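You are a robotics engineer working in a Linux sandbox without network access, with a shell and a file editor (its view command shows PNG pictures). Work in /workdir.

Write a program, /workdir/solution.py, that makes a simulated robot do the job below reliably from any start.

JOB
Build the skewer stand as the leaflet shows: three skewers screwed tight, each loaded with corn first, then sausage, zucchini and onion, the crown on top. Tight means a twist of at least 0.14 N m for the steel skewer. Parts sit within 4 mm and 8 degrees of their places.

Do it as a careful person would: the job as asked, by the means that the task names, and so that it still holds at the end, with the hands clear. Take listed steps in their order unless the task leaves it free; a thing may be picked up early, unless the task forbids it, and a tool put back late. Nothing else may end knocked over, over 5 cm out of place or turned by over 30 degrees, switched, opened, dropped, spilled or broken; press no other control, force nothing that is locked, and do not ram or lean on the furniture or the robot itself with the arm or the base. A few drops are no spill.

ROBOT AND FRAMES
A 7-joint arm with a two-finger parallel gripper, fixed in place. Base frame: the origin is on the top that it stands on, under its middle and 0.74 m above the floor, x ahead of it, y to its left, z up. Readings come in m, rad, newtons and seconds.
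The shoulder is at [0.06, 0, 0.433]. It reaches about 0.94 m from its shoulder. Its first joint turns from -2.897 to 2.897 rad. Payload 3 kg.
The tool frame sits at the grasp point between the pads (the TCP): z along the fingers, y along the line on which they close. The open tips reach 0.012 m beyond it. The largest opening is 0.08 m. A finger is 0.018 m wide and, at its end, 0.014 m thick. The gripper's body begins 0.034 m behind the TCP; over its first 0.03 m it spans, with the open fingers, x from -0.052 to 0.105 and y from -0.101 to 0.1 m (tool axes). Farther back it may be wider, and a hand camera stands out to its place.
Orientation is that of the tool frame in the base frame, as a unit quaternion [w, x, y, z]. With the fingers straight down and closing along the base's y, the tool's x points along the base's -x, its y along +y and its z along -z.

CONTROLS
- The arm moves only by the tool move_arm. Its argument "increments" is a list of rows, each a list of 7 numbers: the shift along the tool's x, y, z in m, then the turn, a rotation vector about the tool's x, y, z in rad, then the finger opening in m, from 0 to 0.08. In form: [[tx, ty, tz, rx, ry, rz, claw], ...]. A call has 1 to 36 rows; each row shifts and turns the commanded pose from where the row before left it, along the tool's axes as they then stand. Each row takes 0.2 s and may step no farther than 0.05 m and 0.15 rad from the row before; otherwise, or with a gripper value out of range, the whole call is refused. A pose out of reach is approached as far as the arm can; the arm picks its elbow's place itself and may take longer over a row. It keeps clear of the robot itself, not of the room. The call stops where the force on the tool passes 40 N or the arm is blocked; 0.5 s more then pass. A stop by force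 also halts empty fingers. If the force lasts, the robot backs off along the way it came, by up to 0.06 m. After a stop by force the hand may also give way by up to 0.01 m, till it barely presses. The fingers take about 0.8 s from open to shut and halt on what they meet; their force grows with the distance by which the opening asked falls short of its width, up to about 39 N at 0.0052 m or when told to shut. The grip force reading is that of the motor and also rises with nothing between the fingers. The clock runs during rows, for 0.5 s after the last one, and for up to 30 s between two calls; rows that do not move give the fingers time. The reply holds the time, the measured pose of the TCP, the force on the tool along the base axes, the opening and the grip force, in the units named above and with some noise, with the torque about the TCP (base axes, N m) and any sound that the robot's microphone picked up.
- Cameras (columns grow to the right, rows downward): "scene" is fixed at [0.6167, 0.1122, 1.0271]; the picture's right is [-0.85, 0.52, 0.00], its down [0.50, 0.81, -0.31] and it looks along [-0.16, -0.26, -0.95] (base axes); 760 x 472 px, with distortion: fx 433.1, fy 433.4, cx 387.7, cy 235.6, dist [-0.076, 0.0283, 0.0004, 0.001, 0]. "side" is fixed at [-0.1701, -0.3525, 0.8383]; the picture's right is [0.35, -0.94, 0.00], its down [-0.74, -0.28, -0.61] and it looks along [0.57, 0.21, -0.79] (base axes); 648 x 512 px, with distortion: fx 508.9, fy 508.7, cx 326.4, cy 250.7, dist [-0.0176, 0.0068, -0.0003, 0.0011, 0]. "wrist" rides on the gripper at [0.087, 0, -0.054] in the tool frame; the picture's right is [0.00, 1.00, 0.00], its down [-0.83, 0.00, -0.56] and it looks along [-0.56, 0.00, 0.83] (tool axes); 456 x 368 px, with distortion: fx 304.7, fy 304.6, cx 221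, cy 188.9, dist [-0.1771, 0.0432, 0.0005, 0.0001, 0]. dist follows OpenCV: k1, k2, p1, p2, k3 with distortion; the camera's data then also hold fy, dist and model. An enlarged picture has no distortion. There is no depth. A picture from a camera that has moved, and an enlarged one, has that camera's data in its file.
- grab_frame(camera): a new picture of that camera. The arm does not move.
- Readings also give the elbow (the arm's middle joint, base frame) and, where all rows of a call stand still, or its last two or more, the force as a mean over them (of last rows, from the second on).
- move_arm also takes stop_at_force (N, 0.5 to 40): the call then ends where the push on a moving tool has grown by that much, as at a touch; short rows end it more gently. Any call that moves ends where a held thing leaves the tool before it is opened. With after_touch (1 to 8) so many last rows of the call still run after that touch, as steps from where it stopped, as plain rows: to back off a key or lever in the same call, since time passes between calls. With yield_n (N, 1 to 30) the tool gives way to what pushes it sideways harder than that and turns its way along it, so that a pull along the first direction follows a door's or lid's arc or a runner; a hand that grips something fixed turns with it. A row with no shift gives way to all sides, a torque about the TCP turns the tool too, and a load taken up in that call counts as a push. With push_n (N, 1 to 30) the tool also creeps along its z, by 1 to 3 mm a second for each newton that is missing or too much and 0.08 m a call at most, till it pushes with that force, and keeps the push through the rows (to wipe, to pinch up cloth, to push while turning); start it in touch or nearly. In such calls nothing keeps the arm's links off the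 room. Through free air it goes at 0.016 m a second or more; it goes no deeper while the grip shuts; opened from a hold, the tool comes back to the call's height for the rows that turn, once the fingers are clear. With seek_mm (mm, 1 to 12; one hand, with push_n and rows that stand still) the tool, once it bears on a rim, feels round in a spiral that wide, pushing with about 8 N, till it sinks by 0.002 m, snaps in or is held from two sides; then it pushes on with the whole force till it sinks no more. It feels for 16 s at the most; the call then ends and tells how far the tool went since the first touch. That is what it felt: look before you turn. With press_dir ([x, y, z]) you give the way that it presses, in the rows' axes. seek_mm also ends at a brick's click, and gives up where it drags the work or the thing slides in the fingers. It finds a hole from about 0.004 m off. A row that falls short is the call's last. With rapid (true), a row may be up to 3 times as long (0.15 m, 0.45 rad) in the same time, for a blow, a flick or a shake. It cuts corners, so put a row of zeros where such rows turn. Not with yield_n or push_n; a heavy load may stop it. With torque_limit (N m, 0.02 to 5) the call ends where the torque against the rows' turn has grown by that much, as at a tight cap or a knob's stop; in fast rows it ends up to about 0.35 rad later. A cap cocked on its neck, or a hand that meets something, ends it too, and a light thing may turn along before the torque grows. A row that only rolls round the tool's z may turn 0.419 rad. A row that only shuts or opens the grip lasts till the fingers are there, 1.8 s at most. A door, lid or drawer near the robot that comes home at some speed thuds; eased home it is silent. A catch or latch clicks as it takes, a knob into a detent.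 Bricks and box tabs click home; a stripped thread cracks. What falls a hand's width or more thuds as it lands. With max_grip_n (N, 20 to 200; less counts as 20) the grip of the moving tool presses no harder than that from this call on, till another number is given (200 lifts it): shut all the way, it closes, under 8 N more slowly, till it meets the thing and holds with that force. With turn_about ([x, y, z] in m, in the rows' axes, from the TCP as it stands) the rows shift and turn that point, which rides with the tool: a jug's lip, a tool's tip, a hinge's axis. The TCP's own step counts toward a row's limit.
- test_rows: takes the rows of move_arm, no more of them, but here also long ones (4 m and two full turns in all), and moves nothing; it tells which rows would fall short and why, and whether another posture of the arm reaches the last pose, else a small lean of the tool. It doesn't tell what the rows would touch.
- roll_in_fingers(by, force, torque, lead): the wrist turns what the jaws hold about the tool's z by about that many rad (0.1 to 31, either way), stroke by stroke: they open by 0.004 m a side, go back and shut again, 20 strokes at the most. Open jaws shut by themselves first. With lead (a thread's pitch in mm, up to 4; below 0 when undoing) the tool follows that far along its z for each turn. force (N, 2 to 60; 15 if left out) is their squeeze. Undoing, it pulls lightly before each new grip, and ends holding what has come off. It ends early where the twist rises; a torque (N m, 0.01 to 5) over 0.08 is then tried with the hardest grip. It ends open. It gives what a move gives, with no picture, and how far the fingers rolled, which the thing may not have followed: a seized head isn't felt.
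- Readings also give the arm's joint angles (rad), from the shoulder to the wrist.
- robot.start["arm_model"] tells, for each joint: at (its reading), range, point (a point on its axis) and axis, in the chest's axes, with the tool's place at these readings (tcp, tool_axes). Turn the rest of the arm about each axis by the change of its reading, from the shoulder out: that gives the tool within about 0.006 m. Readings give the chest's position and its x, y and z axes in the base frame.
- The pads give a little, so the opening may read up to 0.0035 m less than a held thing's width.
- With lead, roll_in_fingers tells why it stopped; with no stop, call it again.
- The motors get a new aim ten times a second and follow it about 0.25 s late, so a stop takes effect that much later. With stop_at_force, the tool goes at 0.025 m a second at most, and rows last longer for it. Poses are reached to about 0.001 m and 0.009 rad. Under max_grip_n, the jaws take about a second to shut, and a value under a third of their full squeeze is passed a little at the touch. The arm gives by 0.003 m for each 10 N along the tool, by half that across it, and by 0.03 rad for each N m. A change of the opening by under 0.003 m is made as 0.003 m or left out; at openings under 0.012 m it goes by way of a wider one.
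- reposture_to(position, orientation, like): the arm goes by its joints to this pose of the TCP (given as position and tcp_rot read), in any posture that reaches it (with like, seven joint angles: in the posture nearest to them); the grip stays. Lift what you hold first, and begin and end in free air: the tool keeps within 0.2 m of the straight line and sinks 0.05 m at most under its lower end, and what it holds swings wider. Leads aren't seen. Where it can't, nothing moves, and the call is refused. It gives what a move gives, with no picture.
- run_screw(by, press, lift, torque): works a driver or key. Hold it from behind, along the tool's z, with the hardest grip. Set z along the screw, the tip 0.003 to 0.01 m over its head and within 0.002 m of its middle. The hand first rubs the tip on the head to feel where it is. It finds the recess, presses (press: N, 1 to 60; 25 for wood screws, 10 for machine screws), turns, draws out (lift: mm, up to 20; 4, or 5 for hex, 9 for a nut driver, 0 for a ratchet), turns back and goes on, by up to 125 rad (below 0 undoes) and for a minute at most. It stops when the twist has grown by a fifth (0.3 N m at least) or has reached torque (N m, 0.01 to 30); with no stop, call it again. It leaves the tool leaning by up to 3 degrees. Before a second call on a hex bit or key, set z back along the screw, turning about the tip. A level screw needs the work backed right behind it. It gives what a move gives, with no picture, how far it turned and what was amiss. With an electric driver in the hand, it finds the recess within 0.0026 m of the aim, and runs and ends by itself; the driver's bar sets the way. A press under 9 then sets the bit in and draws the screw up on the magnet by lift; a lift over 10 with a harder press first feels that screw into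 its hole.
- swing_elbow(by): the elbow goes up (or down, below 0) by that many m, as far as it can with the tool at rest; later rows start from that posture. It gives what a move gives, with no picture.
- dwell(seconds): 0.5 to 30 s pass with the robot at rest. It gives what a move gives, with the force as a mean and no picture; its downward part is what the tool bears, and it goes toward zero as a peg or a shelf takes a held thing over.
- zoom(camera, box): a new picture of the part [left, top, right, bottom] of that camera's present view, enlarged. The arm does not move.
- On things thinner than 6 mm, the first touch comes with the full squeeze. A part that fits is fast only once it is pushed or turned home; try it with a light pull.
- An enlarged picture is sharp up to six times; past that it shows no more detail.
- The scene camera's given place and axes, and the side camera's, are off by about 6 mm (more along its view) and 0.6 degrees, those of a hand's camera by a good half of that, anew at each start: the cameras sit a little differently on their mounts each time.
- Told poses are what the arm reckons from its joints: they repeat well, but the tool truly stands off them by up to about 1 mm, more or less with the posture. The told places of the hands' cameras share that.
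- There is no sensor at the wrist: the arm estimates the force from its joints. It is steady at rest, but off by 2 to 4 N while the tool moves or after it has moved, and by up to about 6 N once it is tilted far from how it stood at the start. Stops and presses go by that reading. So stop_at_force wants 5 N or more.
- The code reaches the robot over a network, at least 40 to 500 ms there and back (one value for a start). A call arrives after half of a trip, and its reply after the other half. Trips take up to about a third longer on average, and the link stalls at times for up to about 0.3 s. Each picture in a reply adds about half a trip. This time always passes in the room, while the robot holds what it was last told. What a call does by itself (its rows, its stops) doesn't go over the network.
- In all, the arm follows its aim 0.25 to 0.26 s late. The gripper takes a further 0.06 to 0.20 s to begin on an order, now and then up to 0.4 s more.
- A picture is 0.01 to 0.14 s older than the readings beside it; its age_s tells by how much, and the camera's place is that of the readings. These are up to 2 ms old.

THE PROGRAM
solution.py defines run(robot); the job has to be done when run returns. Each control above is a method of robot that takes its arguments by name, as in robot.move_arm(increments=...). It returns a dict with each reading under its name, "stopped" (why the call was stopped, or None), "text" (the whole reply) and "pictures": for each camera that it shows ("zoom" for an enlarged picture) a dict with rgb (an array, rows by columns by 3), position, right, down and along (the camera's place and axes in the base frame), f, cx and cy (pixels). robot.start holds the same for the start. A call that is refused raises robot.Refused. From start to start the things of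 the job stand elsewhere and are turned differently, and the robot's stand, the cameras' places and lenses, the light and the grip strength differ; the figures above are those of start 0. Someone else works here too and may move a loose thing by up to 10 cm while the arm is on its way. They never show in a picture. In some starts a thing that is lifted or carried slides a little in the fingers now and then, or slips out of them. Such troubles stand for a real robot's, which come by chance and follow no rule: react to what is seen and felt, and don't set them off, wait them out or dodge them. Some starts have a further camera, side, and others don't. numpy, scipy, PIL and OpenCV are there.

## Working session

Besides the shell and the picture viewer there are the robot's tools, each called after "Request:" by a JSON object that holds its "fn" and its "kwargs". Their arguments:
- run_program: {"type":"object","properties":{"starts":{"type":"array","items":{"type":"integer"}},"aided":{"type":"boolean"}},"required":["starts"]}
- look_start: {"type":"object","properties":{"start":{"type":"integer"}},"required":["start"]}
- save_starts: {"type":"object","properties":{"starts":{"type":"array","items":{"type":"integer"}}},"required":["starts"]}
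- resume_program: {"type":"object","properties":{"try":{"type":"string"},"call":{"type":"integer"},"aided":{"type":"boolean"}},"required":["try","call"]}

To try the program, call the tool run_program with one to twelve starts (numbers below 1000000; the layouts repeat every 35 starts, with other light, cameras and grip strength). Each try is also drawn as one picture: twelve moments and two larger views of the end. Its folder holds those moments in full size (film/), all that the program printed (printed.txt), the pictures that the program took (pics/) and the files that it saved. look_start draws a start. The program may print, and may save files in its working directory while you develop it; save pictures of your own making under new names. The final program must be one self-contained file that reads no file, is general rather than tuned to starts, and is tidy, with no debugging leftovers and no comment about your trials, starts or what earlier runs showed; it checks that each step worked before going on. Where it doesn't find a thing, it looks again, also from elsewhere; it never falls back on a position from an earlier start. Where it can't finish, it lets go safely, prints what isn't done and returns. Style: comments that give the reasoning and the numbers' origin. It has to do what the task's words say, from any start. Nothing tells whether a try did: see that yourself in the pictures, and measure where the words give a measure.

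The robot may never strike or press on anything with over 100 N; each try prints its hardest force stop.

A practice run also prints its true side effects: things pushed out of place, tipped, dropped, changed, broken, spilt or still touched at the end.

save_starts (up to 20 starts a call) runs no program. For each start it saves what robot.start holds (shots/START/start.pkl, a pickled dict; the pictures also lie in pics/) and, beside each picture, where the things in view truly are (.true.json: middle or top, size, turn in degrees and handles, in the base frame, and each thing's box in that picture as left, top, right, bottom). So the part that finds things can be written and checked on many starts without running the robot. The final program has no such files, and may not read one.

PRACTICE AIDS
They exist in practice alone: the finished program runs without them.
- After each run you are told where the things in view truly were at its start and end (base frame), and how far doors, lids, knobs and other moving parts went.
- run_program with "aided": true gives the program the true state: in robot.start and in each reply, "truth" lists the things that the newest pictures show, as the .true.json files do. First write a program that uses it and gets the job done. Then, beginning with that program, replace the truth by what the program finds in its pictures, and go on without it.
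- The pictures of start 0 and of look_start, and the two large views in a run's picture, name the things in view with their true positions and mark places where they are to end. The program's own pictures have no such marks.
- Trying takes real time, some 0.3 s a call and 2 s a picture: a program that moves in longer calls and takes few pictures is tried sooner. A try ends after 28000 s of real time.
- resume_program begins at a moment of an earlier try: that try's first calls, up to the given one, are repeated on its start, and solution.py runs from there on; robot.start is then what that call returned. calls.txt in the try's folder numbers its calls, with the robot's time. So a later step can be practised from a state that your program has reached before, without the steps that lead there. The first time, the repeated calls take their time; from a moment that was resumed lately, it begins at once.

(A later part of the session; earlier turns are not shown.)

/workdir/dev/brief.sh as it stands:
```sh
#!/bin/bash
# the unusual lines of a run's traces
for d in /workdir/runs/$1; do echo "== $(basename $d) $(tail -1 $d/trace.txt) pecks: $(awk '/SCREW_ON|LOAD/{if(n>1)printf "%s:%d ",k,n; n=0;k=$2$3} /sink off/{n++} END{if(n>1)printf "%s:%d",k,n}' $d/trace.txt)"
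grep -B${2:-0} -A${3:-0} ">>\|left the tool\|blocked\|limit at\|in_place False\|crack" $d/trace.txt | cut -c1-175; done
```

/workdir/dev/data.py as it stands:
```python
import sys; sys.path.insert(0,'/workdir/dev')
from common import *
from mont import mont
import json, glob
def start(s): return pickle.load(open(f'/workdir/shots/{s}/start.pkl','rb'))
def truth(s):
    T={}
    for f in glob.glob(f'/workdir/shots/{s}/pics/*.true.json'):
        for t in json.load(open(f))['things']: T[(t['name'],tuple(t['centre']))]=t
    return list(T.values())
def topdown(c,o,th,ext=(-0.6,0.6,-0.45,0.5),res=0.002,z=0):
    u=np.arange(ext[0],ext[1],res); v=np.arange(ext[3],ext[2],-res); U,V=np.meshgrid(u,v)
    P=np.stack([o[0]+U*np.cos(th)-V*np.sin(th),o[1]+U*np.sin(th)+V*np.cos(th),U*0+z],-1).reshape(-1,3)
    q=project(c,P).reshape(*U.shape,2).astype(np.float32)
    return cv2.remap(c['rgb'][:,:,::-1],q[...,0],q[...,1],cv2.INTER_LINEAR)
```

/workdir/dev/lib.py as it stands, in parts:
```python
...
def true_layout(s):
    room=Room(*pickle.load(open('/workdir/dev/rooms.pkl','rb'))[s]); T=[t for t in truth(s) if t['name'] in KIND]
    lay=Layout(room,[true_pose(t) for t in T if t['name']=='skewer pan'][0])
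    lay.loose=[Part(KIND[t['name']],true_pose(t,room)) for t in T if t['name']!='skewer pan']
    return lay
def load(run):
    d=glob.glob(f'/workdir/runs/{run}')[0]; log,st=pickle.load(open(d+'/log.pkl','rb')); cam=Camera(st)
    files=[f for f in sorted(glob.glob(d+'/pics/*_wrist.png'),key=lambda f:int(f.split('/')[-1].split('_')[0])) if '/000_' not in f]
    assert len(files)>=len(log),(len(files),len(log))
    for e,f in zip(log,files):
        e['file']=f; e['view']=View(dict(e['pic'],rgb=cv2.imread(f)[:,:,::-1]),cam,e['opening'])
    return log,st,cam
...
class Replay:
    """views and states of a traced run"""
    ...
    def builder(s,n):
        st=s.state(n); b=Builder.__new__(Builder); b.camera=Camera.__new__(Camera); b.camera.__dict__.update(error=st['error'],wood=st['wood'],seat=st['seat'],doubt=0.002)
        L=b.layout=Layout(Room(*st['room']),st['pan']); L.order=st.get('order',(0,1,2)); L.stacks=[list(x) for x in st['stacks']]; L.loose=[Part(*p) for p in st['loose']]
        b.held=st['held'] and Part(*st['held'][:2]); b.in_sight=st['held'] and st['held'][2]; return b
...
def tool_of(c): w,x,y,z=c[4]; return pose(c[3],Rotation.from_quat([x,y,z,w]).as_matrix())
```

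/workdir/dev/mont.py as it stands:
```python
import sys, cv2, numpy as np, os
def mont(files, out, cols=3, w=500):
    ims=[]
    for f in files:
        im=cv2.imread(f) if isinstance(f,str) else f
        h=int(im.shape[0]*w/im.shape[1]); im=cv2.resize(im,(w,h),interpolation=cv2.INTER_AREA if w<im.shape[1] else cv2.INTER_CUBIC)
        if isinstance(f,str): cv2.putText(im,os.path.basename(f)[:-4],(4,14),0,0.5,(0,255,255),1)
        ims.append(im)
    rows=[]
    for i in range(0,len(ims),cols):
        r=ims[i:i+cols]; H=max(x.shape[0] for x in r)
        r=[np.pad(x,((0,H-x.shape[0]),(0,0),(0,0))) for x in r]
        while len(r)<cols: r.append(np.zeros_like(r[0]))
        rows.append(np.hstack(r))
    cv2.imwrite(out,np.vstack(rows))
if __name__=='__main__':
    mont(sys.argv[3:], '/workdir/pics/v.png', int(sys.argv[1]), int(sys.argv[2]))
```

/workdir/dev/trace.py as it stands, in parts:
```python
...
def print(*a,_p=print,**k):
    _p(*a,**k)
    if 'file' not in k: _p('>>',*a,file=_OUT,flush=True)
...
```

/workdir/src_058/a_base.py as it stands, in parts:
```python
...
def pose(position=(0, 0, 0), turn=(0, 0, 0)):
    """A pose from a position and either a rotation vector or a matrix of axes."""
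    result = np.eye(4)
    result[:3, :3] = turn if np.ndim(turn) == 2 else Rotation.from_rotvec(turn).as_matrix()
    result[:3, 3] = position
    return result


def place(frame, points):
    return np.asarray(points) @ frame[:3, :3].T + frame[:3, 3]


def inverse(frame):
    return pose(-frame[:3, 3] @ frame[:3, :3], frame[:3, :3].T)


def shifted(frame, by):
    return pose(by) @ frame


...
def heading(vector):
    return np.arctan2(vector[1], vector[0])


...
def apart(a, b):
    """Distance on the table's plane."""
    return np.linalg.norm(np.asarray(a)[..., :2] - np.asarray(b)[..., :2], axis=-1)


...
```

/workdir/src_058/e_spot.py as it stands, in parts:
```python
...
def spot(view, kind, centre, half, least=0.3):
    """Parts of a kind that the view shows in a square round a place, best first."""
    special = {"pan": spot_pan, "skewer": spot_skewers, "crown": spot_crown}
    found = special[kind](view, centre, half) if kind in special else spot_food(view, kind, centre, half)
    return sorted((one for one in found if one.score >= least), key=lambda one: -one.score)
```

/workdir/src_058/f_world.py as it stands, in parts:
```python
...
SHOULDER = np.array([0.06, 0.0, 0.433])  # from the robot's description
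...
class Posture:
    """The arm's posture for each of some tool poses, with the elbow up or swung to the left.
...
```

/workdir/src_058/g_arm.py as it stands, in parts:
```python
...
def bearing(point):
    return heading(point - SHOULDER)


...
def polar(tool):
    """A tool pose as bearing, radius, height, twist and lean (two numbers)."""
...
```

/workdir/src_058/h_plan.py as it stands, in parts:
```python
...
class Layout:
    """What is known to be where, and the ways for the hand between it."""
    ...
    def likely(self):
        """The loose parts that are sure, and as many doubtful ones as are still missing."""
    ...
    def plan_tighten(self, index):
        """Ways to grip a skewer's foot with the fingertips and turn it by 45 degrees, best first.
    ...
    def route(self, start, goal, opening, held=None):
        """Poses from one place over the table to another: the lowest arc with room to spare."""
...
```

```bash
cd /workdir && cat dev/trace.py; bash dev/brief.sh '058_start58' 3 1 | head -60; bash dev/brief.sh '058_start59' 6 1 | head -120
```

```text
# dev only: prints what the job does, and the truth beside it when aided
import time as _time, traceback as _tb, pickle
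np.set_printoptions(precision=4,suppress=True,linewidth=200)
_KIND={'corn wheel':'corn','sausage slice':'sausage','zucchini slice':'zucchini','onion slice':'onion','steel skewer':'skewer','skewer crown':'crown','skewer pan':'pan'}
class _Spy:
    def __init__(s,r): s.r=r; s.start=r.start; s.Refused=r.Refused; s.n=0; s.t=0; s.truth=r.start.get('truth')
    def __getattr__(s,name):
        f=getattr(s.r,name)
        def g(**k):
            s.n+=1; o=f(**k); s.t=o.get('time',s.t)
            if o.get('truth'): s.truth=o['truth']
            _CALLS.append((s.n,s.t,name,*[o.get(k) for k in ('position','tcp_rot','joint angles','wrist_force','wrist_torque','opening','stopped','truth')]))
            heard=[l for l in o['text'].split('\n') if l.startswith('heard')]
            if o.get('stopped') or heard: _say(s,'  !',(o.get('stopped') or '').split(';')[0].replace('the force on the tool changed by as much as was asked','touch')[:150],*heard,'z',o['position'][2],'F',o['wrist_force'])
            return o
        return g
_OUT=open('trace.txt','w'); _CALLS=[]
def _say(r,*a): print('%d/%.0f'%(r.n,r.t),*a,file=_OUT,flush=True)
def print(*a,_p=print,**k):
    _p(*a,**k)
    if 'file' not in k: _p('>>',*a,file=_OUT,flush=True)
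def _near(r,kind,p):
    c=[t for t in (r.truth or []) if _KIND.get(t['name'])==kind]
    if not c: return ''
    t=min(c,key=lambda t:np.linalg.norm(np.array(t['centre'])-p)); return 'true-est %s tilt %s'%(((np.array(t['centre'])-p)*1e3).round(1),t['tilt'])
def _mid(kind,P): return place(P,(0.0105,0,0.017) if kind=='crown' else (0,0,(FOODS[kind].height if kind in FOODS else 0.156)/2))
def _wrap(cls,name,after,before=None):
    f=getattr(cls,name)
    def g(self,*a,**k):
        if before: before(self,*a,**k)
        o=f(self,*a,**k)
        if after: after(self,o,*a,**k)
        return o
    setattr(cls,name,g)
_VIEWS=[]
def _looked(s,v): (_VIEWS.append((s.robot.n,v.opening,dict(position=v.told[:3,3],right=v.told[:3,0],down=v.told[:3,1],along=v.told[:3,2]))),_keep(s))
_wrap(Scout,'look',_looked)
def _state(s):
    L=s.layout
    return dict(error=s.camera.error,wood=s.camera.wood,seat=s.camera.seat,room=(L.room.corner,*L.room.frames),pan=L.pan,order=L.order,stacks=[list(x) for x in L.stacks],loose=[(p.kind,p.pose,p.belief) for p in L.loose],held=s.held and (s.held.kind,s.held.pose,s.in_sight))
_STATES={}
def _keep(s):
    if s.layout: _STATES[s.robot.n]=_state(s)
def _surveyed(s,o):
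    _say(s.robot,'surveyed; seat',(s.camera.error[:3,3]*1e3).round(1),'pan',s.layout.pan[:2,3],_near(s.robot,'pan',place(s.layout.pan,(0.0117,0,0.013))),{k:[round(float(p.belief),1) for p in s.layout.loose if p.kind==k] for k in NEEDED})
_wrap(Scout,'survey',_surveyed)
_wrap(Scout,'locate',lambda s,o,part,views:(len(views)>1 or not o) and _say(s.robot,'  locate',len(views),part.kind,o,part.spot.round(3),'tilt %.0f'%np.degrees(tilt(part.pose)),_near(s.robot,part.kind,_mid(part.kind,part.pose))))
_wrap(Handler,'close_in',lambda s,p,part,*a:_say(s.robot,'  plan gap %.0f lean %.2f r %.2f twist %.0f q3 %.2f'%(p.gap*1e3,np.pi-tilt(p.path[0]),apart(part.spot,SHOULDER),np.degrees(polar(p.path[0])[3]),s.arm.reading['joint angles'][2])))
def _cg(s,view):
    _keep(s); P=view.tool@s.held.pose; now=s.measure_held(view,s.in_sight,0.002); d=inverse(s.in_sight)@now.pose
    _say(s.robot,'  held o',s.arm.reading['opening'],'ref-est',((s.in_sight-s.held.pose)[:3,3]*1e3).round(1),'now-ref',((now.pose-s.in_sight)[:3,3]*1e3).round(1),'%.1f deg s%.2f'%(np.degrees(np.linalg.norm(rotation_vector(d))),now.support),_near(s.robot,s.held.kind,_mid(s.held.kind,P)))
_wrap(Handler,'check_grip',None,_cg)
_wrap(Scout,'locate_pan',lambda s,o,v:apart(s._pan[:3,3],s.layout.pan[:3,3])>0.0006 and _say(s.robot,'  pan moved',((s.layout.pan-s._pan)[:2,3]*1e3).round(1),'%.2f deg'%np.degrees(rotation_vector(s.layout.pan@inverse(s._pan))[2])),lambda s,v:setattr(s,'_pan',s.layout.pan))
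_wrap(Scout,'follow_pan',lambda s,o:_say(s.robot,'  follow_pan',((s.layout.pan-s._pan0)[:2,3]*1e3).round(1),'%.2f deg'%np.degrees(rotation_vector(s.layout.pan@inverse(s._pan0))[2]),_near(s.robot,'pan',place(s.layout.pan,(0.0117,0,0.013)))),lambda s:setattr(s,'_pan0',s.layout.pan))
def _st(a,o,point,target,n): a._aim=(point,target); a._off=(place(a.tool,point)-target)[:2]
_wrap(Arm,'steer',_st)
_wrap(Arm,'sink',lambda a,o,*x,**k:k and _say(a.robot,'  sink off',(a._off*1e3).round(1),'->',((place(a.tool,a._aim[0])-a._aim[1])[:2]*1e3).round(1),'z %.4f'%place(a.tool,a._aim[0])[2]))
_wrap(Arm,'swing_to',None,lambda a,g:a.robot.n>40 and _say(a.robot,'  reposture from',np.round(a.reading['joint angles'],2)))
for _n in ('screw_on','tighten','load','set_down'):
    _wrap(Builder,_n,None,lambda s,*a,_n=_n:(_keep(s),_say(s.robot,_n.upper(),*a)))
def _tr(s,index,*a): _say(s.robot,'  skewer',[(t['centre'][2],t['yaw'],t['tilt']) for t in (s.robot.truth or []) if t['name']=='steel skewer' and apart(t['centre'],s.layout.stud(index)[:3,3])<0.02])
_wrap(Builder,'screw_on',lambda s,o,i:_tr(s,i)); _wrap(Builder,'tighten',lambda s,o,i:(_tr(s,i),))
_wrap(Builder,'wrench',lambda s,o,*a:_say(s.robot,'  twist %.2f'%o,_CALLS[-4][8]))
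_wrap(Scout,'in_place',lambda s,o,part:_say(s.robot,'  in_place',o,'looks',sum(v[0]>s._n0 for v in _VIEWS),_near(s.robot,part.kind,_mid(part.kind,part.pose))),lambda s,p:setattr(s,'_n0',s.robot.n))
def _sw(a):
    out=unit(Posture(a.tool[None]).wrist[0]-SHOULDER); left,e=unit(np.cross(UP,out)),a.reading['elbow']-SHOULDER
    return np.arctan2(e@left,e@np.cross(out,left))
_wrap(Arm,'lift_elbow',lambda a,o:abs(a._s[0])>0.2 and _say(a.robot,'  elbow %.2f -> %.2f q3 %.2f'%(a._s[0],_sw(a),a.reading['joint angles'][2]),((a.tool-a._s[1])[:3,3]*1e3).round(1)),lambda a:setattr(a,'_s',(_sw(a),a.tool)))
_wrap(Layout,'best_pull',lambda s,o,part,like:print('pull',part.kind,o))
_run=run
def run(robot):
    spy=_Spy(robot); t0=_time.time()
    try: _run(spy)
    except Exception: print(_tb.format_exc())
    finally:
        _say(spy,'END real %.0f cpu %.0f'%(_time.time()-t0,_time.process_time())); pickle.dump((_STATES,_VIEWS,_CALLS),open('states.pkl','wb'))
== 058_start58 296/526 END real 372 cpu 20 pecks: 
173/368   elbow -0.43 -> -0.12 q3 -0.32 [ 0.1 -0.1  0.1]
173/368   reposture from [-0.76 -0.36 -0.32  2.64 -0.15  0.86 -0.89]
183/381   follow_pan [-0.3 -0.5] -0.09 deg true-est [-0.1  0.3  0. ] tilt 0
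>> Try 1 to tighten skewer 2 failed: there is no way to grip the skewer's foot
191/391   follow_pan [-0.   0.1] 0.04 deg true-est [-0.1  0.2  0. ] tilt 0
191/391 TIGHTEN 1
199/401   follow_pan [-0.  -0.2] -0.05 deg true-est [-0.1  0.4  0. ] tilt 0
>> Try 2 to tighten skewer 2 failed: there is no way to grip the skewer's foot
207/412   follow_pan [0. 0.] 0.00 deg true-est [-0.1  0.4  0. ] tilt 0
207/412 TIGHTEN 1
215/422   follow_pan [-0.1  0.3] -0.02 deg true-est [-0.1  0.1  0. ] tilt 0
>> Try 3 to tighten skewer 2 failed: there is no way to grip the skewer's foot
223/432   follow_pan [ 0.1 -0.2] 0.01 deg true-est [-0.1  0.3  0. ] tilt 0
223/432 TIGHTEN 1
231/442   follow_pan [ 0.2 -0.2] 0.14 deg true-est [-0.3  0.5  0. ] tilt 0
>> Try 4 to tighten skewer 2 failed: there is no way to grip the skewer's foot
239/452   follow_pan [-0.2  0.3] -0.13 deg true-est [-0.1  0.2  0. ] tilt 0
239/452 TIGHTEN 1
247/462   follow_pan [ 0.  -0.1] -0.05 deg true-est [-0.2  0.3  0. ] tilt 0
>> Try 5 to tighten skewer 2 failed: there is no way to grip the skewer's foot
255/473   follow_pan [-0. -0.] -0.02 deg true-est [-0.1  0.3  0. ] tilt 0
255/473 TIGHTEN 1
263/483   follow_pan [ 0.1 -0. ] 0.08 deg true-est [-0.3  0.3  0. ] tilt 0
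>> Try 6 to tighten skewer 2 failed: there is no way to grip the skewer's foot
271/493   follow_pan [-0.   0.2] -0.04 deg true-est [-0.3  0.2  0. ] tilt 0
271/493 TIGHTEN 1
279/503   follow_pan [-0.1 -0.1] 0.01 deg true-est [-0.1  0.3  0. ] tilt 0
>> Try 7 to tighten skewer 2 failed: there is no way to grip the skewer's foot
287/513   follow_pan [0.  0.1] -0.01 deg true-est [-0.2  0.2  0. ] tilt 0
287/513 TIGHTEN 1
295/523   follow_pan [ 0.1 -0. ] -0.03 deg true-est [-0.3  0.2  0. ] tilt 0
>> Try 8 to tighten skewer 2 failed: there is no way to grip the skewer's foot
>> Not done: tighten skewer 2, screw on skewer 3, tighten skewer 3, put corn on skewer 1, put corn on skewer 2, put corn on skewer 3, put sausage on skewer 1, put sausage on s
296/526 END real 372 cpu 20
== 058_start59 928/1629 END real 1501 cpu 88 pecks: SCREW_ON1:3 LOADsausage:3 LOADsausage:13 LOADzucchini:3 LOADonion:2 
450/887   !  heard: thud z 0.1461 F [-0.5, -0.4, 0.1]
453/889   in_place True looks 1 true-est [ 0.  -0.3  0. ] tilt 0
453/889 LOAD sausage 0
456/900   elbow -0.27 -> -0.20 q3 0.52 [ 0.1 -0.1  0.1]
459/903   locate 2 sausage True [0.488 0.007 0.   ] tilt 0 true-est [-0.2 -0.   0. ] tilt 0
459/903   plan gap 24 lean 0.45 r 0.43 twist 14 q3 0.35
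463/909   ! stopped in row 6: the held thing left the tool z 0.2058 F [1.2, 0.1, -1.3]
>> Try 1 to put sausage on skewer 1 failed: stopped in row 6: the held thing left the tool; the commanded pose is now the measured one
474/930   follow_pan [-0.3  0. ] 0.24 deg true-est [-0.8  0.1  0. ] tilt 0
--
727/1295   sink off [ 0.9 -0.7] -> [-0.   0.1] z 0.1278
731/1298   in_place True looks 1 true-est [-0.2  0.2  0. ] tilt 0
731/1298 LOAD onion 1
736/1308   locate 2 onion True [ 0.372 -0.355  0.   ] tilt 0 true-est [-0.9 -0.2  0. ] tilt 0
736/1308   plan gap 9 lean 0.75 r 0.47 twist 94 q3 0.08
737/1311   ! stopped in row 2: touch z 0.0241 F [-1.6, -0.8, -1.1]
>> Try 1 to put onion on skewer 2 failed: stopped in row 2: the force on the tool changed by as much as was asked; the commanded pose now lies on the row's line, as far along 
746/1324   follow_pan [-0.4 -0.6] 0.21 deg true-est [-0.6  0.   0. ] tilt 0
746/1324 LOAD onion 1
751/1334   locate 2 onion True [ 0.372 -0.355  0.   ] tilt 0 true-est [-1.  -0.5  0. ] tilt 0
751/1334   plan gap 9 lean 0.60 r 0.47 twist 94 q3 0.14
752/1336   ! stopped in row 2: touch z 0.0244 F [-0.4, -0.1, 0.4]
>> Try 2 to put onion on skewer 2 failed: stopped in row 2: the force on the tool changed by as much as was asked; the commanded pose now lies on the row's line, as far along 
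761/1349   follow_pan [0.2 0. ] 0.04 deg true-est [-0.8  0.   0. ] tilt 0
761/1349 LOAD onion 1
764/1356   elbow -0.24 -> -0.14 q3 0.29 [-0.2 -0.1 -0.1]
773/1376   locate 2 onion True [ 0.372 -0.355  0.   ] tilt 0 true-est [-0.9 -0.3  0. ] tilt 0
773/1376   plan gap 10 lean 0.75 r 0.47 twist 94 q3 0.03
774/1378   ! stopped in row 2: touch z 0.0241 F [0.4, 0.6, -0.6]
>> Try 3 to put onion on skewer 2 failed: stopped in row 2: the force on the tool changed by as much as was asked; the commanded pose now lies on the row's line, as far along 
783/1392   follow_pan [0.2 0. ] 0.11 deg true-est [-1. -0.  0.] tilt 0
783/1392 LOAD onion 1
788/1401   locate 2 onion True [ 0.372 -0.355  0.   ] tilt 0 true-est [-1.  -0.4  0. ] tilt 0
788/1401   plan gap 9 lean 0.60 r 0.47 twist 94 q3 0.12
789/1404   ! stopped in row 2: touch z 0.0242 F [0.2, 0.3, 2.3]
>> Try 4 to put onion on skewer 2 failed: stopped in row 2: the force on the tool changed by as much as was asked; the commanded pose now lies on the row's line, as far along 
798/1416   follow_pan [-0.2 -0.1] -0.11 deg true-est [-0.8  0.1  0. ] tilt 0
798/1416 LOAD onion 1
803/1425   locate 2 onion True [ 0.372 -0.355  0.   ] tilt 0 true-est [-0.9 -0.4 -0. ] tilt 0
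803/1425   plan gap 9 lean 0.60 r 0.47 twist 94 q3 0.21
804/1428   ! stopped in row 2: touch z 0.0243 F [0.6, 0.1, -1.8]
>> Try 5 to put onion on skewer 2 failed: stopped in row 2: the force on the tool changed by as much as was asked; the commanded pose now lies on the row's line, as far along 
813/1440   follow_pan [-0.1 -0. ] -0.03 deg true-est [-0.7  0.1  0. ] tilt 0
813/1440 LOAD onion 1
>> pull onion [-0.0269  0.0132  0.    ]
818/1458   locate 2 onion True [ 0.372 -0.355  0.   ] tilt 0 true-est [-0.5 -0.3  0. ] tilt 0
818/1458   plan gap 15 lean 0.32 r 0.47 twist -50 q3 0.34
820/1461   ! stopped in row 6: touch z 0.0342 F [0.5, 0.8, 1.6]
820/1461   sink off [ 0.9 -0.7] -> [  89.8 -148.1] z 0.0164
827/1470   locate 2 onion True [ 0.348 -0.344  0.   ] tilt 0 true-est [-0.8  0.5  0. ] tilt 0
827/1470   plan gap 16 lean 0.30 r 0.45 twist -40 q3 0.29
834/1479   held o 0.0445 ref-est [0.2 0.  0.2] now-ref [0.7 0.1 1.5] 1.1 deg s0.60 true-est [-1.   0.7 -3.2] tilt 0
>> Try 6 to put onion on skewer 2 failed: the onion has slid in the fingers
843/1492   follow_pan [0.1 0.3] -0.04 deg true-est [-0.8 -0.2  0. ] tilt 0
--
903/1591   held o 0.0226 ref-est [ 0.  0. -0.] now-ref [ 0.   0.1 -0. ] 0.3 deg s0.60 true-est [ -9.6 -15.1  -0.2] tilt 0
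905/1598   ! stopped in row 20: touch z 0.1604 F [-2.7, -0.2, 1.5]
905/1598   sink off [-0.2  0.1] -> [0.1 0.3] z 0.1319
923/1623   elbow -0.29 -> -0.22 q3 -0.78 [ 0.4 -0.2  0.2]
926/1626   in_place True looks 5 true-est [-0.3  0.1  0. ] tilt 0
928/1629   elbow -0.35 -> -0.08 q3 -0.18 [0.5 0.1 0. ]
>> The stand is built.
928/1629 END real 1501 cpu 88
```

```bash
cd /workdir && cat > dev/t80.py <<'E'
from lib import *
R=Replay('058_start58')
b=R.builder(183); L=b.layout
print('order',L.order,'pan',L.pan[:3,3],heading(L.pan[:3,0]),L.stacks)
print([(p.kind,p.spot.round(3),round(p.belief,1)) for p in L.likely()])
for i in range(3):
    T=Layout(L.room,L.pan); T.order=L.order; T.stacks=[['skewer']]*i
    print(i,'empty',[(round(p.gap*1e3,1),round(p.merit*1e3,1),round(p.work,2),round(np.degrees(polar(p.path[0])[3]))) for p in T.plan_tighten(i)])
P=L.plan_tighten(1)
print([(round(p.gap*1e3,1),round(p.merit*1e3,1),round(p.work,2),round(np.degrees(polar(p.path[0])[3]))) for p in P])
c=[c for c in R.calls if c[0]<=183 and c[3]][-1]
tool=tool_of(c)
for p in P:
    r=L.route(tool,p.path[-1],0.08); print(r.gap, Posture(p.path).wrist_bend,Posture(p.path).span)
print([ (c[0],c[2]) for c in R.calls if 175<c[0]<200])
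for order in permutations(range(3)):
    out=[]
    for i in range(3):
        T=Layout(L.room,L.pan); T.order=order; T.stacks=[['skewer']]*i
        out.append([(round(p.gap*1e3,1),round(p.merit*1e3,1)) for p in T.plan_tighten(i)][:1])
    print(order,out)
E
OMP_NUM_THREADS=1 python3 dev/t80.py 2>&1 || true; cd dev && OMP_NUM_THREADS=1 python3 t80.py
```

```text
order (1, 2, 0) pan [ 0.2699 -0.3405  0.    ] 1.5189398442244053 [['skewer'], ['skewer'], []]
[('skewer', array([ 0.118, -0.377,  0.   ]), 1.0), ('corn', array([ 0.229, -0.139,  0.   ]), 1.0), ('corn', array([ 0.665, -0.233,  0.   ]), 1.0), ('corn', array([ 0.578, -0.318,  0.009]), 1.0), ('sausage', array([ 0.454, -0.231,  0.009]), 1.0), ('sausage', array([ 0.503, -0.096,  0.   ]), 1.0), ('sausage', array([ 0.676, -0.494,  0.   ]), 1.0), ('zucchini', array([ 0.354, -0.125,  0.   ]), 1.0), ('zucchini', array([ 0.427, -0.091,  0.   ]), 1.0), ('zucchini', array([ 0.596, -0.402,  0.009]), 1.0), ('onion', array([ 0.438, -0.385,  0.009]), 1.0), ('onion', array([ 0.502, -0.395,  0.009]), 1.0), ('onion', array([ 0.571, -0.534,  0.   ]), 1.0), ('crown', array([ 0.09 , -0.201,  0.   ]), 1.0)]
0 empty [(np.float64(11.0), np.float64(11.4), 0.79, 84), (np.float64(10.1), np.float64(7.4), 0.79, -45), (np.float64(14.2), np.float64(-1.4), 0.39, 76), (np.float64(10.8), np.float64(-6.0), 0.39, 89)]
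1 empty [(np.float64(8.7), np.float64(8.8), 0.79, -34), (np.float64(7.2), np.float64(4.2), 0.79, -36), (np.float64(9.2), np.float64(-4.7), 0.39, -42), (np.float64(7.3), np.float64(-9.7), 0.39, -36)]
2 empty [(np.float64(2.9), np.float64(-11.6), 0.39, -41), (np.float64(4.5), np.float64(-12.8), 0.39, 9)]
[]
[(176, 'move_arm'), (177, 'move_arm'), (178, 'grab_frame'), (179, 'move_arm'), (180, 'move_arm'), (181, 'move_arm'), (182, 'grab_frame'), (183, 'move_arm'), (184, 'move_arm'), (185, 'move_arm'), (186, 'grab_frame'), (187, 'move_arm'), (188, 'move_arm'), (189, 'move_arm'), (190, 'grab_frame'), (191, 'move_arm'), (192, 'move_arm'), (193, 'move_arm'), (194, 'grab_frame'), (195, 'move_arm'), (196, 'move_arm'), (197, 'move_arm'), (198, 'grab_frame'), (199, 'move_arm')]
(0, 1, 2) [[(np.float64(7.3), np.float64(-6.7))], [(np.float64(11.0), np.float64(11.4))], []]
(0, 2, 1) [[(np.float64(7.3), np.float64(-6.7))], [], [(np.float64(11.0), np.float64(11.4))]]
(1, 0, 2) [[(np.float64(11.0), np.float64(11.4))], [(np.float64(2.9), np.float64(-11.6))], []]
(1, 2, 0) [[(np.float64(11.0), np.float64(11.4))], [(np.float64(8.7), np.float64(8.8))], [(np.float64(2.9), np.float64(-11.6))]]
(2, 0, 1) [[(np.float64(10.6), np.float64(10.9))], [(np.float64(5.9), np.float64(-11.3))], [(np.float64(11.0), np.float64(11.4))]]
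(2, 1, 0) [[(np.float64(10.6), np.float64(10.9))], [(np.float64(11.0), np.float64(11.4))], [(np.float64(2.9), np.float64(-11.6))]]
order (1, 2, 0) pan [ 0.2699 -0.3405  0.    ] 1.5189398442244053 [['skewer'], ['skewer'], []]
[('skewer', array([ 0.118, -0.377,  0.   ]), 1.0), ('corn', array([ 0.229, -0.139,  0.   ]), 1.0), ('corn', array([ 0.665, -0.233,  0.   ]), 1.0), ('corn', array([ 0.578, -0.318,  0.009]), 1.0), ('sausage', array([ 0.454, -0.231,  0.009]), 1.0), ('sausage', array([ 0.503, -0.096,  0.   ]), 1.0), ('sausage', array([ 0.676, -0.494,  0.   ]), 1.0), ('zucchini', array([ 0.354, -0.125,  0.   ]), 1.0), ('zucchini', array([ 0.427, -0.091,  0.   ]), 1.0), ('zucchini', array([ 0.596, -0.402,  0.009]), 1.0), ('onion', array([ 0.438, -0.385,  0.009]), 1.0), ('onion', array([ 0.502, -0.395,  0.009]), 1.0), ('onion', array([ 0.571, -0.534,  0.   ]), 1.0), ('crown', array([ 0.09 , -0.201,  0.   ]), 1.0)]
0 empty [(np.float64(11.0), np.float64(11.4), 0.79, 84), (np.float64(10.1), np.float64(7.4), 0.79, -45), (np.float64(14.2), np.float64(-1.4), 0.39, 76), (np.float64(10.8), np.float64(-6.0), 0.39, 89)]
1 empty [(np.float64(8.7), np.float64(8.8), 0.79, -34), (np.float64(7.2), np.float64(4.2), 0.79, -36), (np.float64(9.2), np.float64(-4.7), 0.39, -42), (np.float64(7.3), np.float64(-9.7), 0.39, -36)]
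2 empty [(np.float64(2.9), np.float64(-11.6), 0.39, -41), (np.float64(4.5), np.float64(-12.8), 0.39, 9)]
[]
[(176, 'move_arm'), (177, 'move_arm'), (178, 'grab_frame'), (179, 'move_arm'), (180, 'move_arm'), (181, 'move_arm'), (182, 'grab_frame'), (183, 'move_arm'), (184, 'move_arm'), (185, 'move_arm'), (186, 'grab_frame'), (187, 'move_arm'), (188, 'move_arm'), (189, 'move_arm'), (190, 'grab_frame'), (191, 'move_arm'), (192, 'move_arm'), (193, 'move_arm'), (194, 'grab_frame'), (195, 'move_arm'), (196, 'move_arm'), (197, 'move_arm'), (198, 'grab_frame'), (199, 'move_arm')]
(0, 1, 2) [[(np.float64(7.3), np.float64(-6.7))], [(np.float64(11.0), np.float64(11.4))], []]
(0, 2, 1) [[(np.float64(7.3), np.float64(-6.7))], [], [(np.float64(11.0), np.float64(11.4))]]
(1, 0, 2) [[(np.float64(11.0), np.float64(11.4))], [(np.float64(2.9), np.float64(-11.6))], []]
(1, 2, 0) [[(np.float64(11.0), np.float64(11.4))], [(np.float64(8.7), np.float64(8.8))], [(np.float64(2.9), np.float64(-11.6))]]
(2, 0, 1) [[(np.float64(10.6), np.float64(10.9))], [(np.float64(5.9), np.float64(-11.3))], [(np.float64(11.0), np.float64(11.4))]]
(2, 1, 0) [[(np.float64(10.6), np.float64(10.9))], [(np.float64(11.0), np.float64(11.4))], [(np.float64(2.9), np.float64(-11.6))]]
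```

```bash
cd /workdir && ls runs/058_start58 runs/058_start58/film runs/058_start59/film; ls runs | tail -5; sed -n 1,60p runs/058_start58/trace.txt | cut -c1-200
```

```text
runs/058_start58:
calls.txt
film
film.png
pics
printed.txt
solution.py
states.pkl
trace.txt

runs/058_start58/film:
00_0s.png
01_22s.png
02_50s.png
03_93s.png
04_122s.png
05_170s.png
06_217s.png
07_252s.png
08_277s.png
09_361s.png
10_446s.png
11_526s.png

runs/058_start59/film:
00_0s.png
01_94s.png
02_209s.png
03_324s.png
04_509s.png
05_660s.png
06_739s.png
07_780s.png
08_1021s.png
09_1194s.png
10_1404s.png
11_1629s.png
058_start58
058_start59
058_start60
058_start61
058_start62
61/111 surveyed; seat [ 2.5 -0.3  6.6] pan [ 0.2702 -0.3421] true-est [-0.9 -0.6  0. ] tilt 0 {'skewer': [1.0, 1.0, 1.0], 'corn': [1.0, 1.0, 1.0], 'sausage': [1.0, 1.0, 1.0], 'zucchini': [1.0, 1.0, 1.
61/111 SCREW_ON 0
66/119   locate 2 skewer True [-0.013 -0.241  0.   ] tilt 0 true-est [  77.1 -126.7    0. ] tilt 0
66/119   plan gap 30 lean 0.45 r 0.25 twist 2 q3 -0.95
68/123 GRIP 24.8
73/132   held o 0.0058 ref-est [ 0.8 -0.3  0.4] now-ref [0.3 0.1 0.1] 0.0 deg s0.85 true-est [-189.   -53.5  -31.6] tilt 0
78/139   ! stopped in row 11: touch z 0.1531 F [-1.3, -1.3, -5.6]
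78/139   sink off [0.5 0.4] -> [0.3 0.4] z 0.0175
93/221   skewer []
93/221 TIGHTEN 0
101/232   follow_pan [0.3 0.1] -0.16 deg true-est [-0.9 -0.5  0. ] tilt 0
106/245   reach foot gap 11 side +1 [(None, ([0.27, -0.331], 176.0))]
110/252   twist 0.17 0.0281
112/252     yaw (None, ([0.27, -0.33], 176.0)) F [-1. -4.  2.]
116/258   twist 0.17 0.0284
118/258     yaw (None, ([0.27, -0.33], 177.0)) F [-0. -2.  1.]
122/265   twist 0.13 0.0284
124/265     yaw (None, ([0.27, -0.33], 177.0)) F [-3.  0.  4.]
128/272   twist 0.22 0.0288
130/272     yaw (None, ([0.27, -0.33], 177.0)) F [-1.  2.  1.]
134/277   twist 0.13 0.0284
136/277     yaw (None, ([0.27, -0.33], 177.0)) F [ 1. -1.  0.]
140/283   twist 0.29 0.0288
142/283     yaw (None, ([0.27, -0.33], 177.0)) F [-1. -2.  3.]
151/296   follow_pan [-0.3  1.1] 0.62 deg true-est [-0.4 -0.6  0. ] tilt 0
151/296   skewer []
151/296 SCREW_ON 1
156/303   locate 2 skewer True [ 0.065 -0.369  0.   ] tilt 0 true-est [-0.7  0.6  0. ] tilt 0
156/303   plan gap 27 lean 0.00 r 0.37 twist 44 q3 -0.71
162/316   elbow -0.25 -> -0.25 q3 -2.25 [0. 0. 0.]
163/316   held o 0.0058 ref-est [ 0.3 -0.1  0. ] now-ref [-0.5 -0.3 -0. ] 0.0 deg s0.94 true-est [-0.4 -0.7  1.4] tilt 0
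165/321   ! stopped in row 17: touch z 0.1527 F [-1.8, -2.3, 0.3]
165/321   sink off [ 0.2 -0.2] -> [ 0.4 -0.1] z 0.0164
171/362   skewer [(0.092, -27.0, 0)]
171/362 TIGHTEN 1
173/368   elbow -0.43 -> -0.12 q3 -0.32 [ 0.1 -0.1  0.1]
173/368   reposture from [-0.76 -0.36 -0.32  2.64 -0.15  0.86 -0.89]
183/381   follow_pan [-0.3 -0.5] -0.09 deg true-est [-0.1  0.3  0. ] tilt 0
>> Try 1 to tighten skewer 2 failed: there is no way to grip the skewer's foot
191/391   follow_pan [-0.   0.1] 0.04 deg true-est [-0.1  0.2  0. ] tilt 0
191/391 TIGHTEN 1
199/401   follow_pan [-0.  -0.2] -0.05 deg true-est [-0.1  0.4  0. ] tilt 0
>> Try 2 to tighten skewer 2 failed: there is no way to grip the skewer's foot
207/412   follow_pan [0. 0.] 0.00 deg true-est [-0.1  0.4  0. ] tilt 0
207/412 TIGHTEN 1
215/422   follow_pan [-0.1  0.3] -0.02 deg true-est [-0.1  0.1  0. ] tilt 0
>> Try 3 to tighten skewer 2 failed: there is no way to grip the skewer's foot
223/432   follow_pan [ 0.1 -0.2] 0.01 deg true-est [-0.1  0.3  0. ] tilt 0
223/432 TIGHTEN 1
231/442   follow_pan [ 0.2 -0.2] 0.14 deg true-est [-0.3  0.5  0. ] tilt 0
>> Try 4 to tighten skewer 2 failed: there is no way to grip the skewer's foot
239/452   follow_pan [-0.2  0.3] -0.13 deg true-est [-0.1  0.2  0. ] tilt 0
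239/452 TIGHTEN 1
247/462   follow_pan [ 0.  -0.1] -0.05 deg true-est [-0.2  0.3  0. ] tilt 0
>> Try 5 to tighten skewer 2 failed: there is no way to grip the skewer's foot
255/473   follow_pan [-0. -0.] -0.02 deg true-est [-0.1  0.3  0. ] tilt 0
255/473 TIGHTEN 1
263/483   follow_pan [ 0.1 -0. ] 0.08 deg true-est [-0.3  0.3  0. ] tilt 0
>> Try 6 to tighten skewer 2 failed: there is no way to grip the skewer's foot
271/493   follow_pan [-0.   0.2] -0.04 deg true-est [-0.3  0.2  0. ] tilt 0
```

```bash
cd /workdir && cat dev/t78.py dev/t75.py; grep -l "pan is not" runs/*/printed.txt | head; cat > dev/t81.py <<'E'
from lib import *
for s in range(35):
    L=true_layout(s); C=inverse(L.room.corner)
    p=place(C,L.pan[:3,3]); r=place(C,[0,0,0])
    sk=sorted(apart(q.spot,L.pan[:3,3]) for q in L.loose if q.kind=='skewer')
    print(s,'robot',r[:2].round(2),'yaw %.0f'%np.degrees(heading(C[:3,0])),'pan room',p[:2].round(2),'r %.2f'%apart(L.pan[:3,3],SHOULDER),'bear %.0f'%np.degrees(bearing(L.pan[:3,3])),'yaw %.0f'%np.degrees(heading((C@L.pan)[:3,0])),'skewers',np.round(sk,2),'board',place(C,L.room.board.pose[:3,3])[:2].round(2),'leaflet',place(C,L.room.frames[0][:3,3])[:2].round(2))
E
cd dev && OMP_NUM_THREADS=1 python3 t81.py
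```

```text
from lib import *
import time
out={}; t0=time.time()
for s in range(int(sys.argv[1]),35,2):
    L=true_layout(s); like=hand_pose((0.4,0,0.21),0)
    for k,p in enumerate(L.loose):
        P=L.plan_take(p,like)
        out[s,k]=(p.kind,P[0].gap,P[0].merit,np.pi-tilt(P[0].path[0]),Posture(P[0].path).wrist_bend.min()) if P else (p.kind,0,0,0,0)
    L.order=L.best_order()
    for i in range(3):
        for nm,P in (('T',L.plan_tighten(i)),('S',L.plan_strokes(i))):
            out[s,nm+str(i)]=(nm,P[0].gap,P[0].merit,np.pi-tilt(P[0].path[0]),Posture(P[0].path).wrist_bend.min()) if P else (nm,0,0,0,0)
        L.stacks[i].append('skewer')
pickle.dump(out,open(f'/tmp/{sys.argv[2]}{sys.argv[1]}.pkl','wb')); print(time.time()-t0)
from lib import *
import sys
exec(open('rig.py').read())
V=[(1,2),(1,5),(1,6),(-1,5),(-1,6)]
for s in range(int(sys.argv[1]),35,2):
    L=true_layout(s); out=[]; G={}
    for order in permutations(range(3)):
        for i in range(3):
            key=(order[i],frozenset(order[:i]))
            if key not in G:
                t=Layout(L.room,L.pan); t.loose=[p for p in L.loose if p.kind!='skewer']; t.order,t.stacks=order,[['skewer']]*i
                G[key]={(side,p_):p.gap for side in (1,-1) for p_,p in zip((2,5,6),t.plan_turn(i,gripuv(side,0.13,0.75,-4,31),HOVER-0.025,0.04,[2,5,6]))}
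    for v in V:
        best=max(([G[(o[i],frozenset(o[:i]))][v] for i in range(3)] for o in permutations(range(3))),key=min)
        out.append(' '.join('%3.0f'%(x*1e3) for x in best))
    print('%2d'%s,' | '.join(out),flush=True)
runs/017_start1/printed.txt
runs/020_start5/printed.txt
runs/029_start1/printed.txt
runs/029_start12/printed.txt
runs/029_start13/printed.txt
runs/029_start14/printed.txt
runs/029_start15/printed.txt
runs/029_start5/printed.txt
runs/029_start9/printed.txt
0 robot [0.59 0.77] yaw -90 pan room [0.36 0.46] r 0.34 bear -42 yaw 2 skewers [0.14 0.2 ] board [0.35 0.22] leaflet [-0.   -0.01]
1 robot [0.69 0.68] yaw -90 pan room [0.32 0.47] r 0.40 bear -67 yaw 2 skewers [0.16 0.21] board [0.36 0.23] leaflet [0.   0.01]
2 robot [0.64 0.78] yaw -135 pan room [0.36 0.45] r 0.37 bear 6 yaw -0 skewers [0.16 0.24] board [0.36 0.23] leaflet [-0.  0.]
3 robot [0.69 0.73] yaw -90 pan room [0.37 0.45] r 0.39 bear -56 yaw 0 skewers [0.19 0.25] board [0.36 0.22] leaflet [-0.  0.]
4 robot [0.54 0.78] yaw -90 pan room [0.36 0.45] r 0.33 bear -32 yaw 5 skewers [0.15 0.18] board [0.35 0.22] leaflet [-0.    0.01]
5 robot [0.59 0.83] yaw -135 pan room [0.43 0.52] r 0.29 bear 21 yaw -6 skewers [0.14 0.15] board [0.36 0.23] leaflet [ 0.   -0.01]
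6 robot [0.7  0.68] yaw -90 pan room [0.34 0.45] r 0.39 bear -65 yaw 6 skewers [0.17 0.22] board [0.36 0.23] leaflet [0.   0.01]
7 robot [0.69 0.77] yaw -90 pan room [0.37 0.46] r 0.41 bear -52 yaw 4 skewers [0.16 0.23] board [0.35 0.23] leaflet [-0.    0.01]
8 robot [0.69 0.79] yaw -180 pan room [0.39 0.45] r 0.41 bear 54 yaw -2 skewers [0.19 0.28] board [0.35 0.23] leaflet [0. 0.]
9 robot [0.69 0.77] yaw -90 pan room [0.36 0.45] r 0.42 bear -51 yaw 11 skewers [0.17 0.22] board [0.36 0.23] leaflet [-0.    0.01]
10 robot [0.64 0.77] yaw -90 pan room [0.35 0.43] r 0.41 bear -45 yaw 2 skewers [0.18 0.22] board [0.35 0.22] leaflet [0.   0.01]
11 robot [0.65 0.84] yaw -90 pan room [0.34 0.46] r 0.44 bear -44 yaw 4 skewers [0.14 0.17] board [0.36 0.23] leaflet [-0.    0.01]
12 robot [0.68 0.78] yaw -90 pan room [0.36 0.45] r 0.42 bear -50 yaw 0 skewers [0.14 0.23] board [0.35 0.23] leaflet [-0.    0.01]
13 robot [0.67 0.74] yaw -90 pan room [0.34 0.46] r 0.39 bear -56 yaw 0 skewers [0.19 0.25] board [0.35 0.23] leaflet [-0.    0.01]
14 robot [0.65 0.82] yaw -180 pan room [0.33 0.43] r 0.47 bear 57 yaw -1 skewers [0.18 0.23] board [0.36 0.22] leaflet [-0.  0.]
15 robot [0.69 0.64] yaw -135 pan room [0.37 0.46] r 0.31 bear -19 yaw 1 skewers [0.14 0.24] board [0.36 0.23] leaflet [-0.    0.01]
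16 robot [0.69 0.78] yaw -180 pan room [0.33 0.46] r 0.44 bear 47 yaw 14 skewers [0.16 0.27] board [0.36 0.23] leaflet [-0. -0.]
17 robot [0.68 0.77] yaw -135 pan room [0.34 0.44] r 0.42 bear -1 yaw 9 skewers [0.16 0.23] board [0.35 0.22] leaflet [-0.  0.]
18 robot [0.67 0.74] yaw -89 pan room [0.36 0.45] r 0.39 bear -55 yaw -3 skewers [0.19 0.22] board [0.36 0.23] leaflet [0.   0.01]
19 robot [0.64 0.83] yaw -135 pan room [0.32 0.46] r 0.43 bear 5 yaw 1 skewers [0.15 0.22] board [0.35 0.22] leaflet [-0. -0.]
20 robot [0.66 0.73] yaw -90 pan room [0.34 0.48] r 0.37 bear -58 yaw -4 skewers [0.15 0.2 ] board [0.36 0.23] leaflet [0. 0.]
21 robot [0.67 0.8 ] yaw -90 pan room [0.34 0.49] r 0.42 bear -53 yaw 4 skewers [0.14 0.16] board [0.35 0.23] leaflet [-0.    0.01]
22 robot [0.69 0.76] yaw -135 pan room [0.37 0.44] r 0.39 bear -0 yaw 5 skewers [0.16 0.23] board [0.36 0.23] leaflet [0.   0.01]
23 robot [0.65 0.73] yaw -90 pan room [0.3  0.46] r 0.40 bear -59 yaw -4 skewers [0.16 0.21] board [0.35 0.22] leaflet [-0.  0.]
24 robot [0.59 0.72] yaw -90 pan room [0.36 0.44] r 0.31 bear -46 yaw 0 skewers [0.12 0.16] board [0.35 0.22] leaflet [ 0.   -0.01]
25 robot [0.68 0.79] yaw -180 pan room [0.4  0.48] r 0.38 bear 53 yaw -5 skewers [0.17 0.24] board [0.35 0.23] leaflet [-0.    0.01]
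26 robot [0.63 0.84] yaw -90 pan room [0.35 0.46] r 0.42 bear -41 yaw -0 skewers [0.13 0.16] board [0.35 0.23] leaflet [0.   0.01]
27 robot [0.68 0.79] yaw -135 pan room [0.31 0.46] r 0.43 bear -5 yaw 4 skewers [0.16 0.22] board [0.36 0.23] leaflet [-0.    0.04]
28 robot [0.69 0.7 ] yaw -90 pan room [0.37 0.47] r 0.37 bear -62 yaw 3 skewers [0.18 0.19] board [0.35 0.23] leaflet [-0.    0.01]
29 robot [0.7  0.72] yaw -91 pan room [0.38 0.45] r 0.38 bear -55 yaw 3 skewers [0.18 0.22] board [0.36 0.23] leaflet [0.   0.01]
30 robot [0.71 0.78] yaw -90 pan room [0.33 0.47] r 0.45 bear -56 yaw 1 skewers [0.18 0.2 ] board [0.37 0.23] leaflet [0.   0.01]
31 robot [0.69 0.79] yaw -90 pan room [0.37 0.46] r 0.42 bear -50 yaw 0 skewers [0.15 0.22] board [0.35 0.22] leaflet [-0.    0.02]
32 robot [0.67 0.73] yaw -90 pan room [0.35 0.45] r 0.39 bear -56 yaw 1 skewers [0.19 0.23] board [0.35 0.23] leaflet [-0.    0.01]
33 robot [0.59 0.84] yaw -135 pan room [0.36 0.48] r 0.36 bear 14 yaw 1 skewers [0.18 0.22] board [0.35 0.23] leaflet [-0.    0.01]
34 robot [0.59 0.78] yaw -135 pan room [0.44 0.46] r 0.30 bear 24 yaw 173 skewers [0.21 0.25] board [0.35 0.23] leaflet [-0.  0.]
```

View /workdir/runs/058_start58/film/11_526s.png

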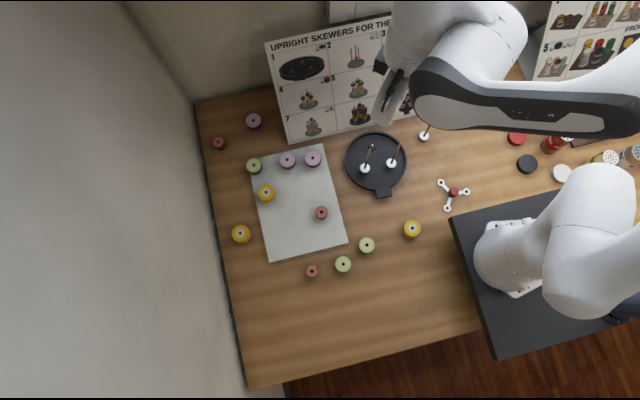

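```bash
cd /workdir && cat > dev/t82.py <<'E'
from lib import *
from functools import cache
def table(L,pan,loose):
    @cache
    def m(stud,before):
        T=Layout(L.room,pan); T.loose=loose; rest=[k for k in range(3) if k!=stud and k not in before]
        T.order,T.stacks=(*before,stud,*rest),[['skewer']]*len(before)
        P=T.plan_tighten(len(before))
        return (P[0].merit,P[0].gap,P[0].work) if P else (-1,0,0)
    o=max(permutations(range(3)),key=lambda o:min(m(o[i],tuple(sorted(o[:i])))[0] for i in range(3)))
    return o,[m(o[i],tuple(sorted(o[:i]))) for i in range(3)]
for s in range(int(sys.argv[1]),35,2):
    L=true_layout(s); out=[]
    flat=[p for p in L.loose if p.kind!='skewer']
    for d in (0,0.02,0.04):
        o,r=table(L,shifted(L.pan,d*L.room.corner[:3,0]),flat)
        out.append(''.join(map(str,o))+' '+' '.join('%3.0f%s'%(g*1e3,' ' if w>0.5 else '*') for m,g,w in r))
    print('%2d x %.3f'%(s,place(inverse(L.room.corner),L.pan[:3,3])[0]),' | '.join(out),flush=True)
E
cd dev && (OMP_NUM_THREADS=1 python3 t82.py 0 > /tmp/a0 & OMP_NUM_THREADS=1 python3 t82.py 1 > /tmp/a1; wait; sort -k3 -n /tmp/a0 /tmp/a1)
python3 - <<'E'
import glob,pickle,numpy as np
for f in sorted(glob.glob('/workdir/runs/0[3-5]*/states.pkl')):
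    try: S=pickle.load(open(f,'rb'))[0]
    except Exception as e: continue
    P=np.array([S[k]['pan'][:2,3] for k in sorted(S) if S[k]['pan'] is not None])
    if len(P) and np.linalg.norm(P-P[-1],axis=1).max()>0.015: print(f,np.linalg.norm(P-P[-1],axis=1).max())
E
```

```text
23 x 0.304 120  11    9    7* | 201  11   11   11  | 201  11   11   11 
27 x 0.307 120  11    9    7  | 201  11   11   11  | 201  11   11   10 
19 x 0.320 210  11    9    9  | 201  11   11   11  | 201  11   11   11 
 1 x 0.321 201  11   11   11  | 201  11   11   11  | 201  11   11   11 
14 x 0.330 201  11   11   11  | 201  11   11   11  | 201  11    9   11 
30 x 0.330 201  11   11   11  | 201  11   11   11  | 201  11   11   11 
16 x 0.335 201  11   11   11  | 201  11   11   11  | 201  11   11   11 
17 x 0.336 201  11   11   11  | 201  11   11   11  | 201  11   11   11 
 6 x 0.339 201  11   11   10  | 201  11   11   10  | 201  11   11   11 
11 x 0.341 201  11   11    9  | 201  11   11    9  | 210  11    9   11 
13 x 0.342 120  10    9   11  | 201  11   11    9  | 210  11    9   11 
21 x 0.343 201  11   11   11  | 201  11   11   11  | 201  11   11   11 
20 x 0.344 201  11   11   11  | 201  11   11   11  | 201  11   11   11 
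10 x 0.348 201  11   11   11  | 201  11   11   11  | 201  11   11   11 
32 x 0.351 201  11   11   11  | 201  11   11   11  | 201  11   11   11 
26 x 0.355 201  11   11   11  | 201  11   11   11  | 201  11   11   11 
12 x 0.358 201  11   10   11  | 201  11   11   11  | 201  11   11   11 
18 x 0.359 120  10    8   10  | 210  11    7   11  | 210  11    7   11 
 0 x 0.360 201  11   11   11  | 201  11   11   11  | 201  11   11   11 
 9 x 0.360 201  11   11   11  | 201  11   11   11  | 201  11   11   11 
33 x 0.361 201  11    9   11  | 201  11    9   11  | 201  11    9   11 
 2 x 0.363 201  11   11   11  | 201  11   11   11  | 201  11    9   11 
24 x 0.363 201  11   11   11  | 201  11   11   11  | 201  11   11   11 
 4 x 0.364 201  11    9   11  | 201  11    9   11  | 201  11    9   11 
15 x 0.366 201  11   11   11  | 201  11   11   11  | 201  11   11   11 
 3 x 0.368 201  11   11   11  | 201  11   11   11  | 201  11   11   11 
28 x 0.368 201  11   11   11  | 201  11   11   11  | 201  11   11   11 
31 x 0.369 201  11   11   10  | 201  11   11   10  | 201  11   11   11 
 7 x 0.370 201  11    9   11  | 201  11   11   11  | 201  11   11   11 
22 x 0.373 201  11   11   11  | 201  11   11   11  | 201  11   11   11 
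29 x 0.379 201  11   11   11  | 201  11   11   11  | 201  11   11   11 
 8 x 0.392 201  11   10   11  | 201  11   11   11  | 201  11   11   11 
25 x 0.398 201  11   11   11  | 201  11   11   11  | 201  11    9   11 
 5 x 0.432 201  11    9   11  | 201  11    9   11  | 201  11    9   11 
34 x 0.440 102  11   11   11  | 102  11   11   11  | 102  11    9   11 
/workdir/runs/043_start15/states.pkl 0.021112333299024615
```

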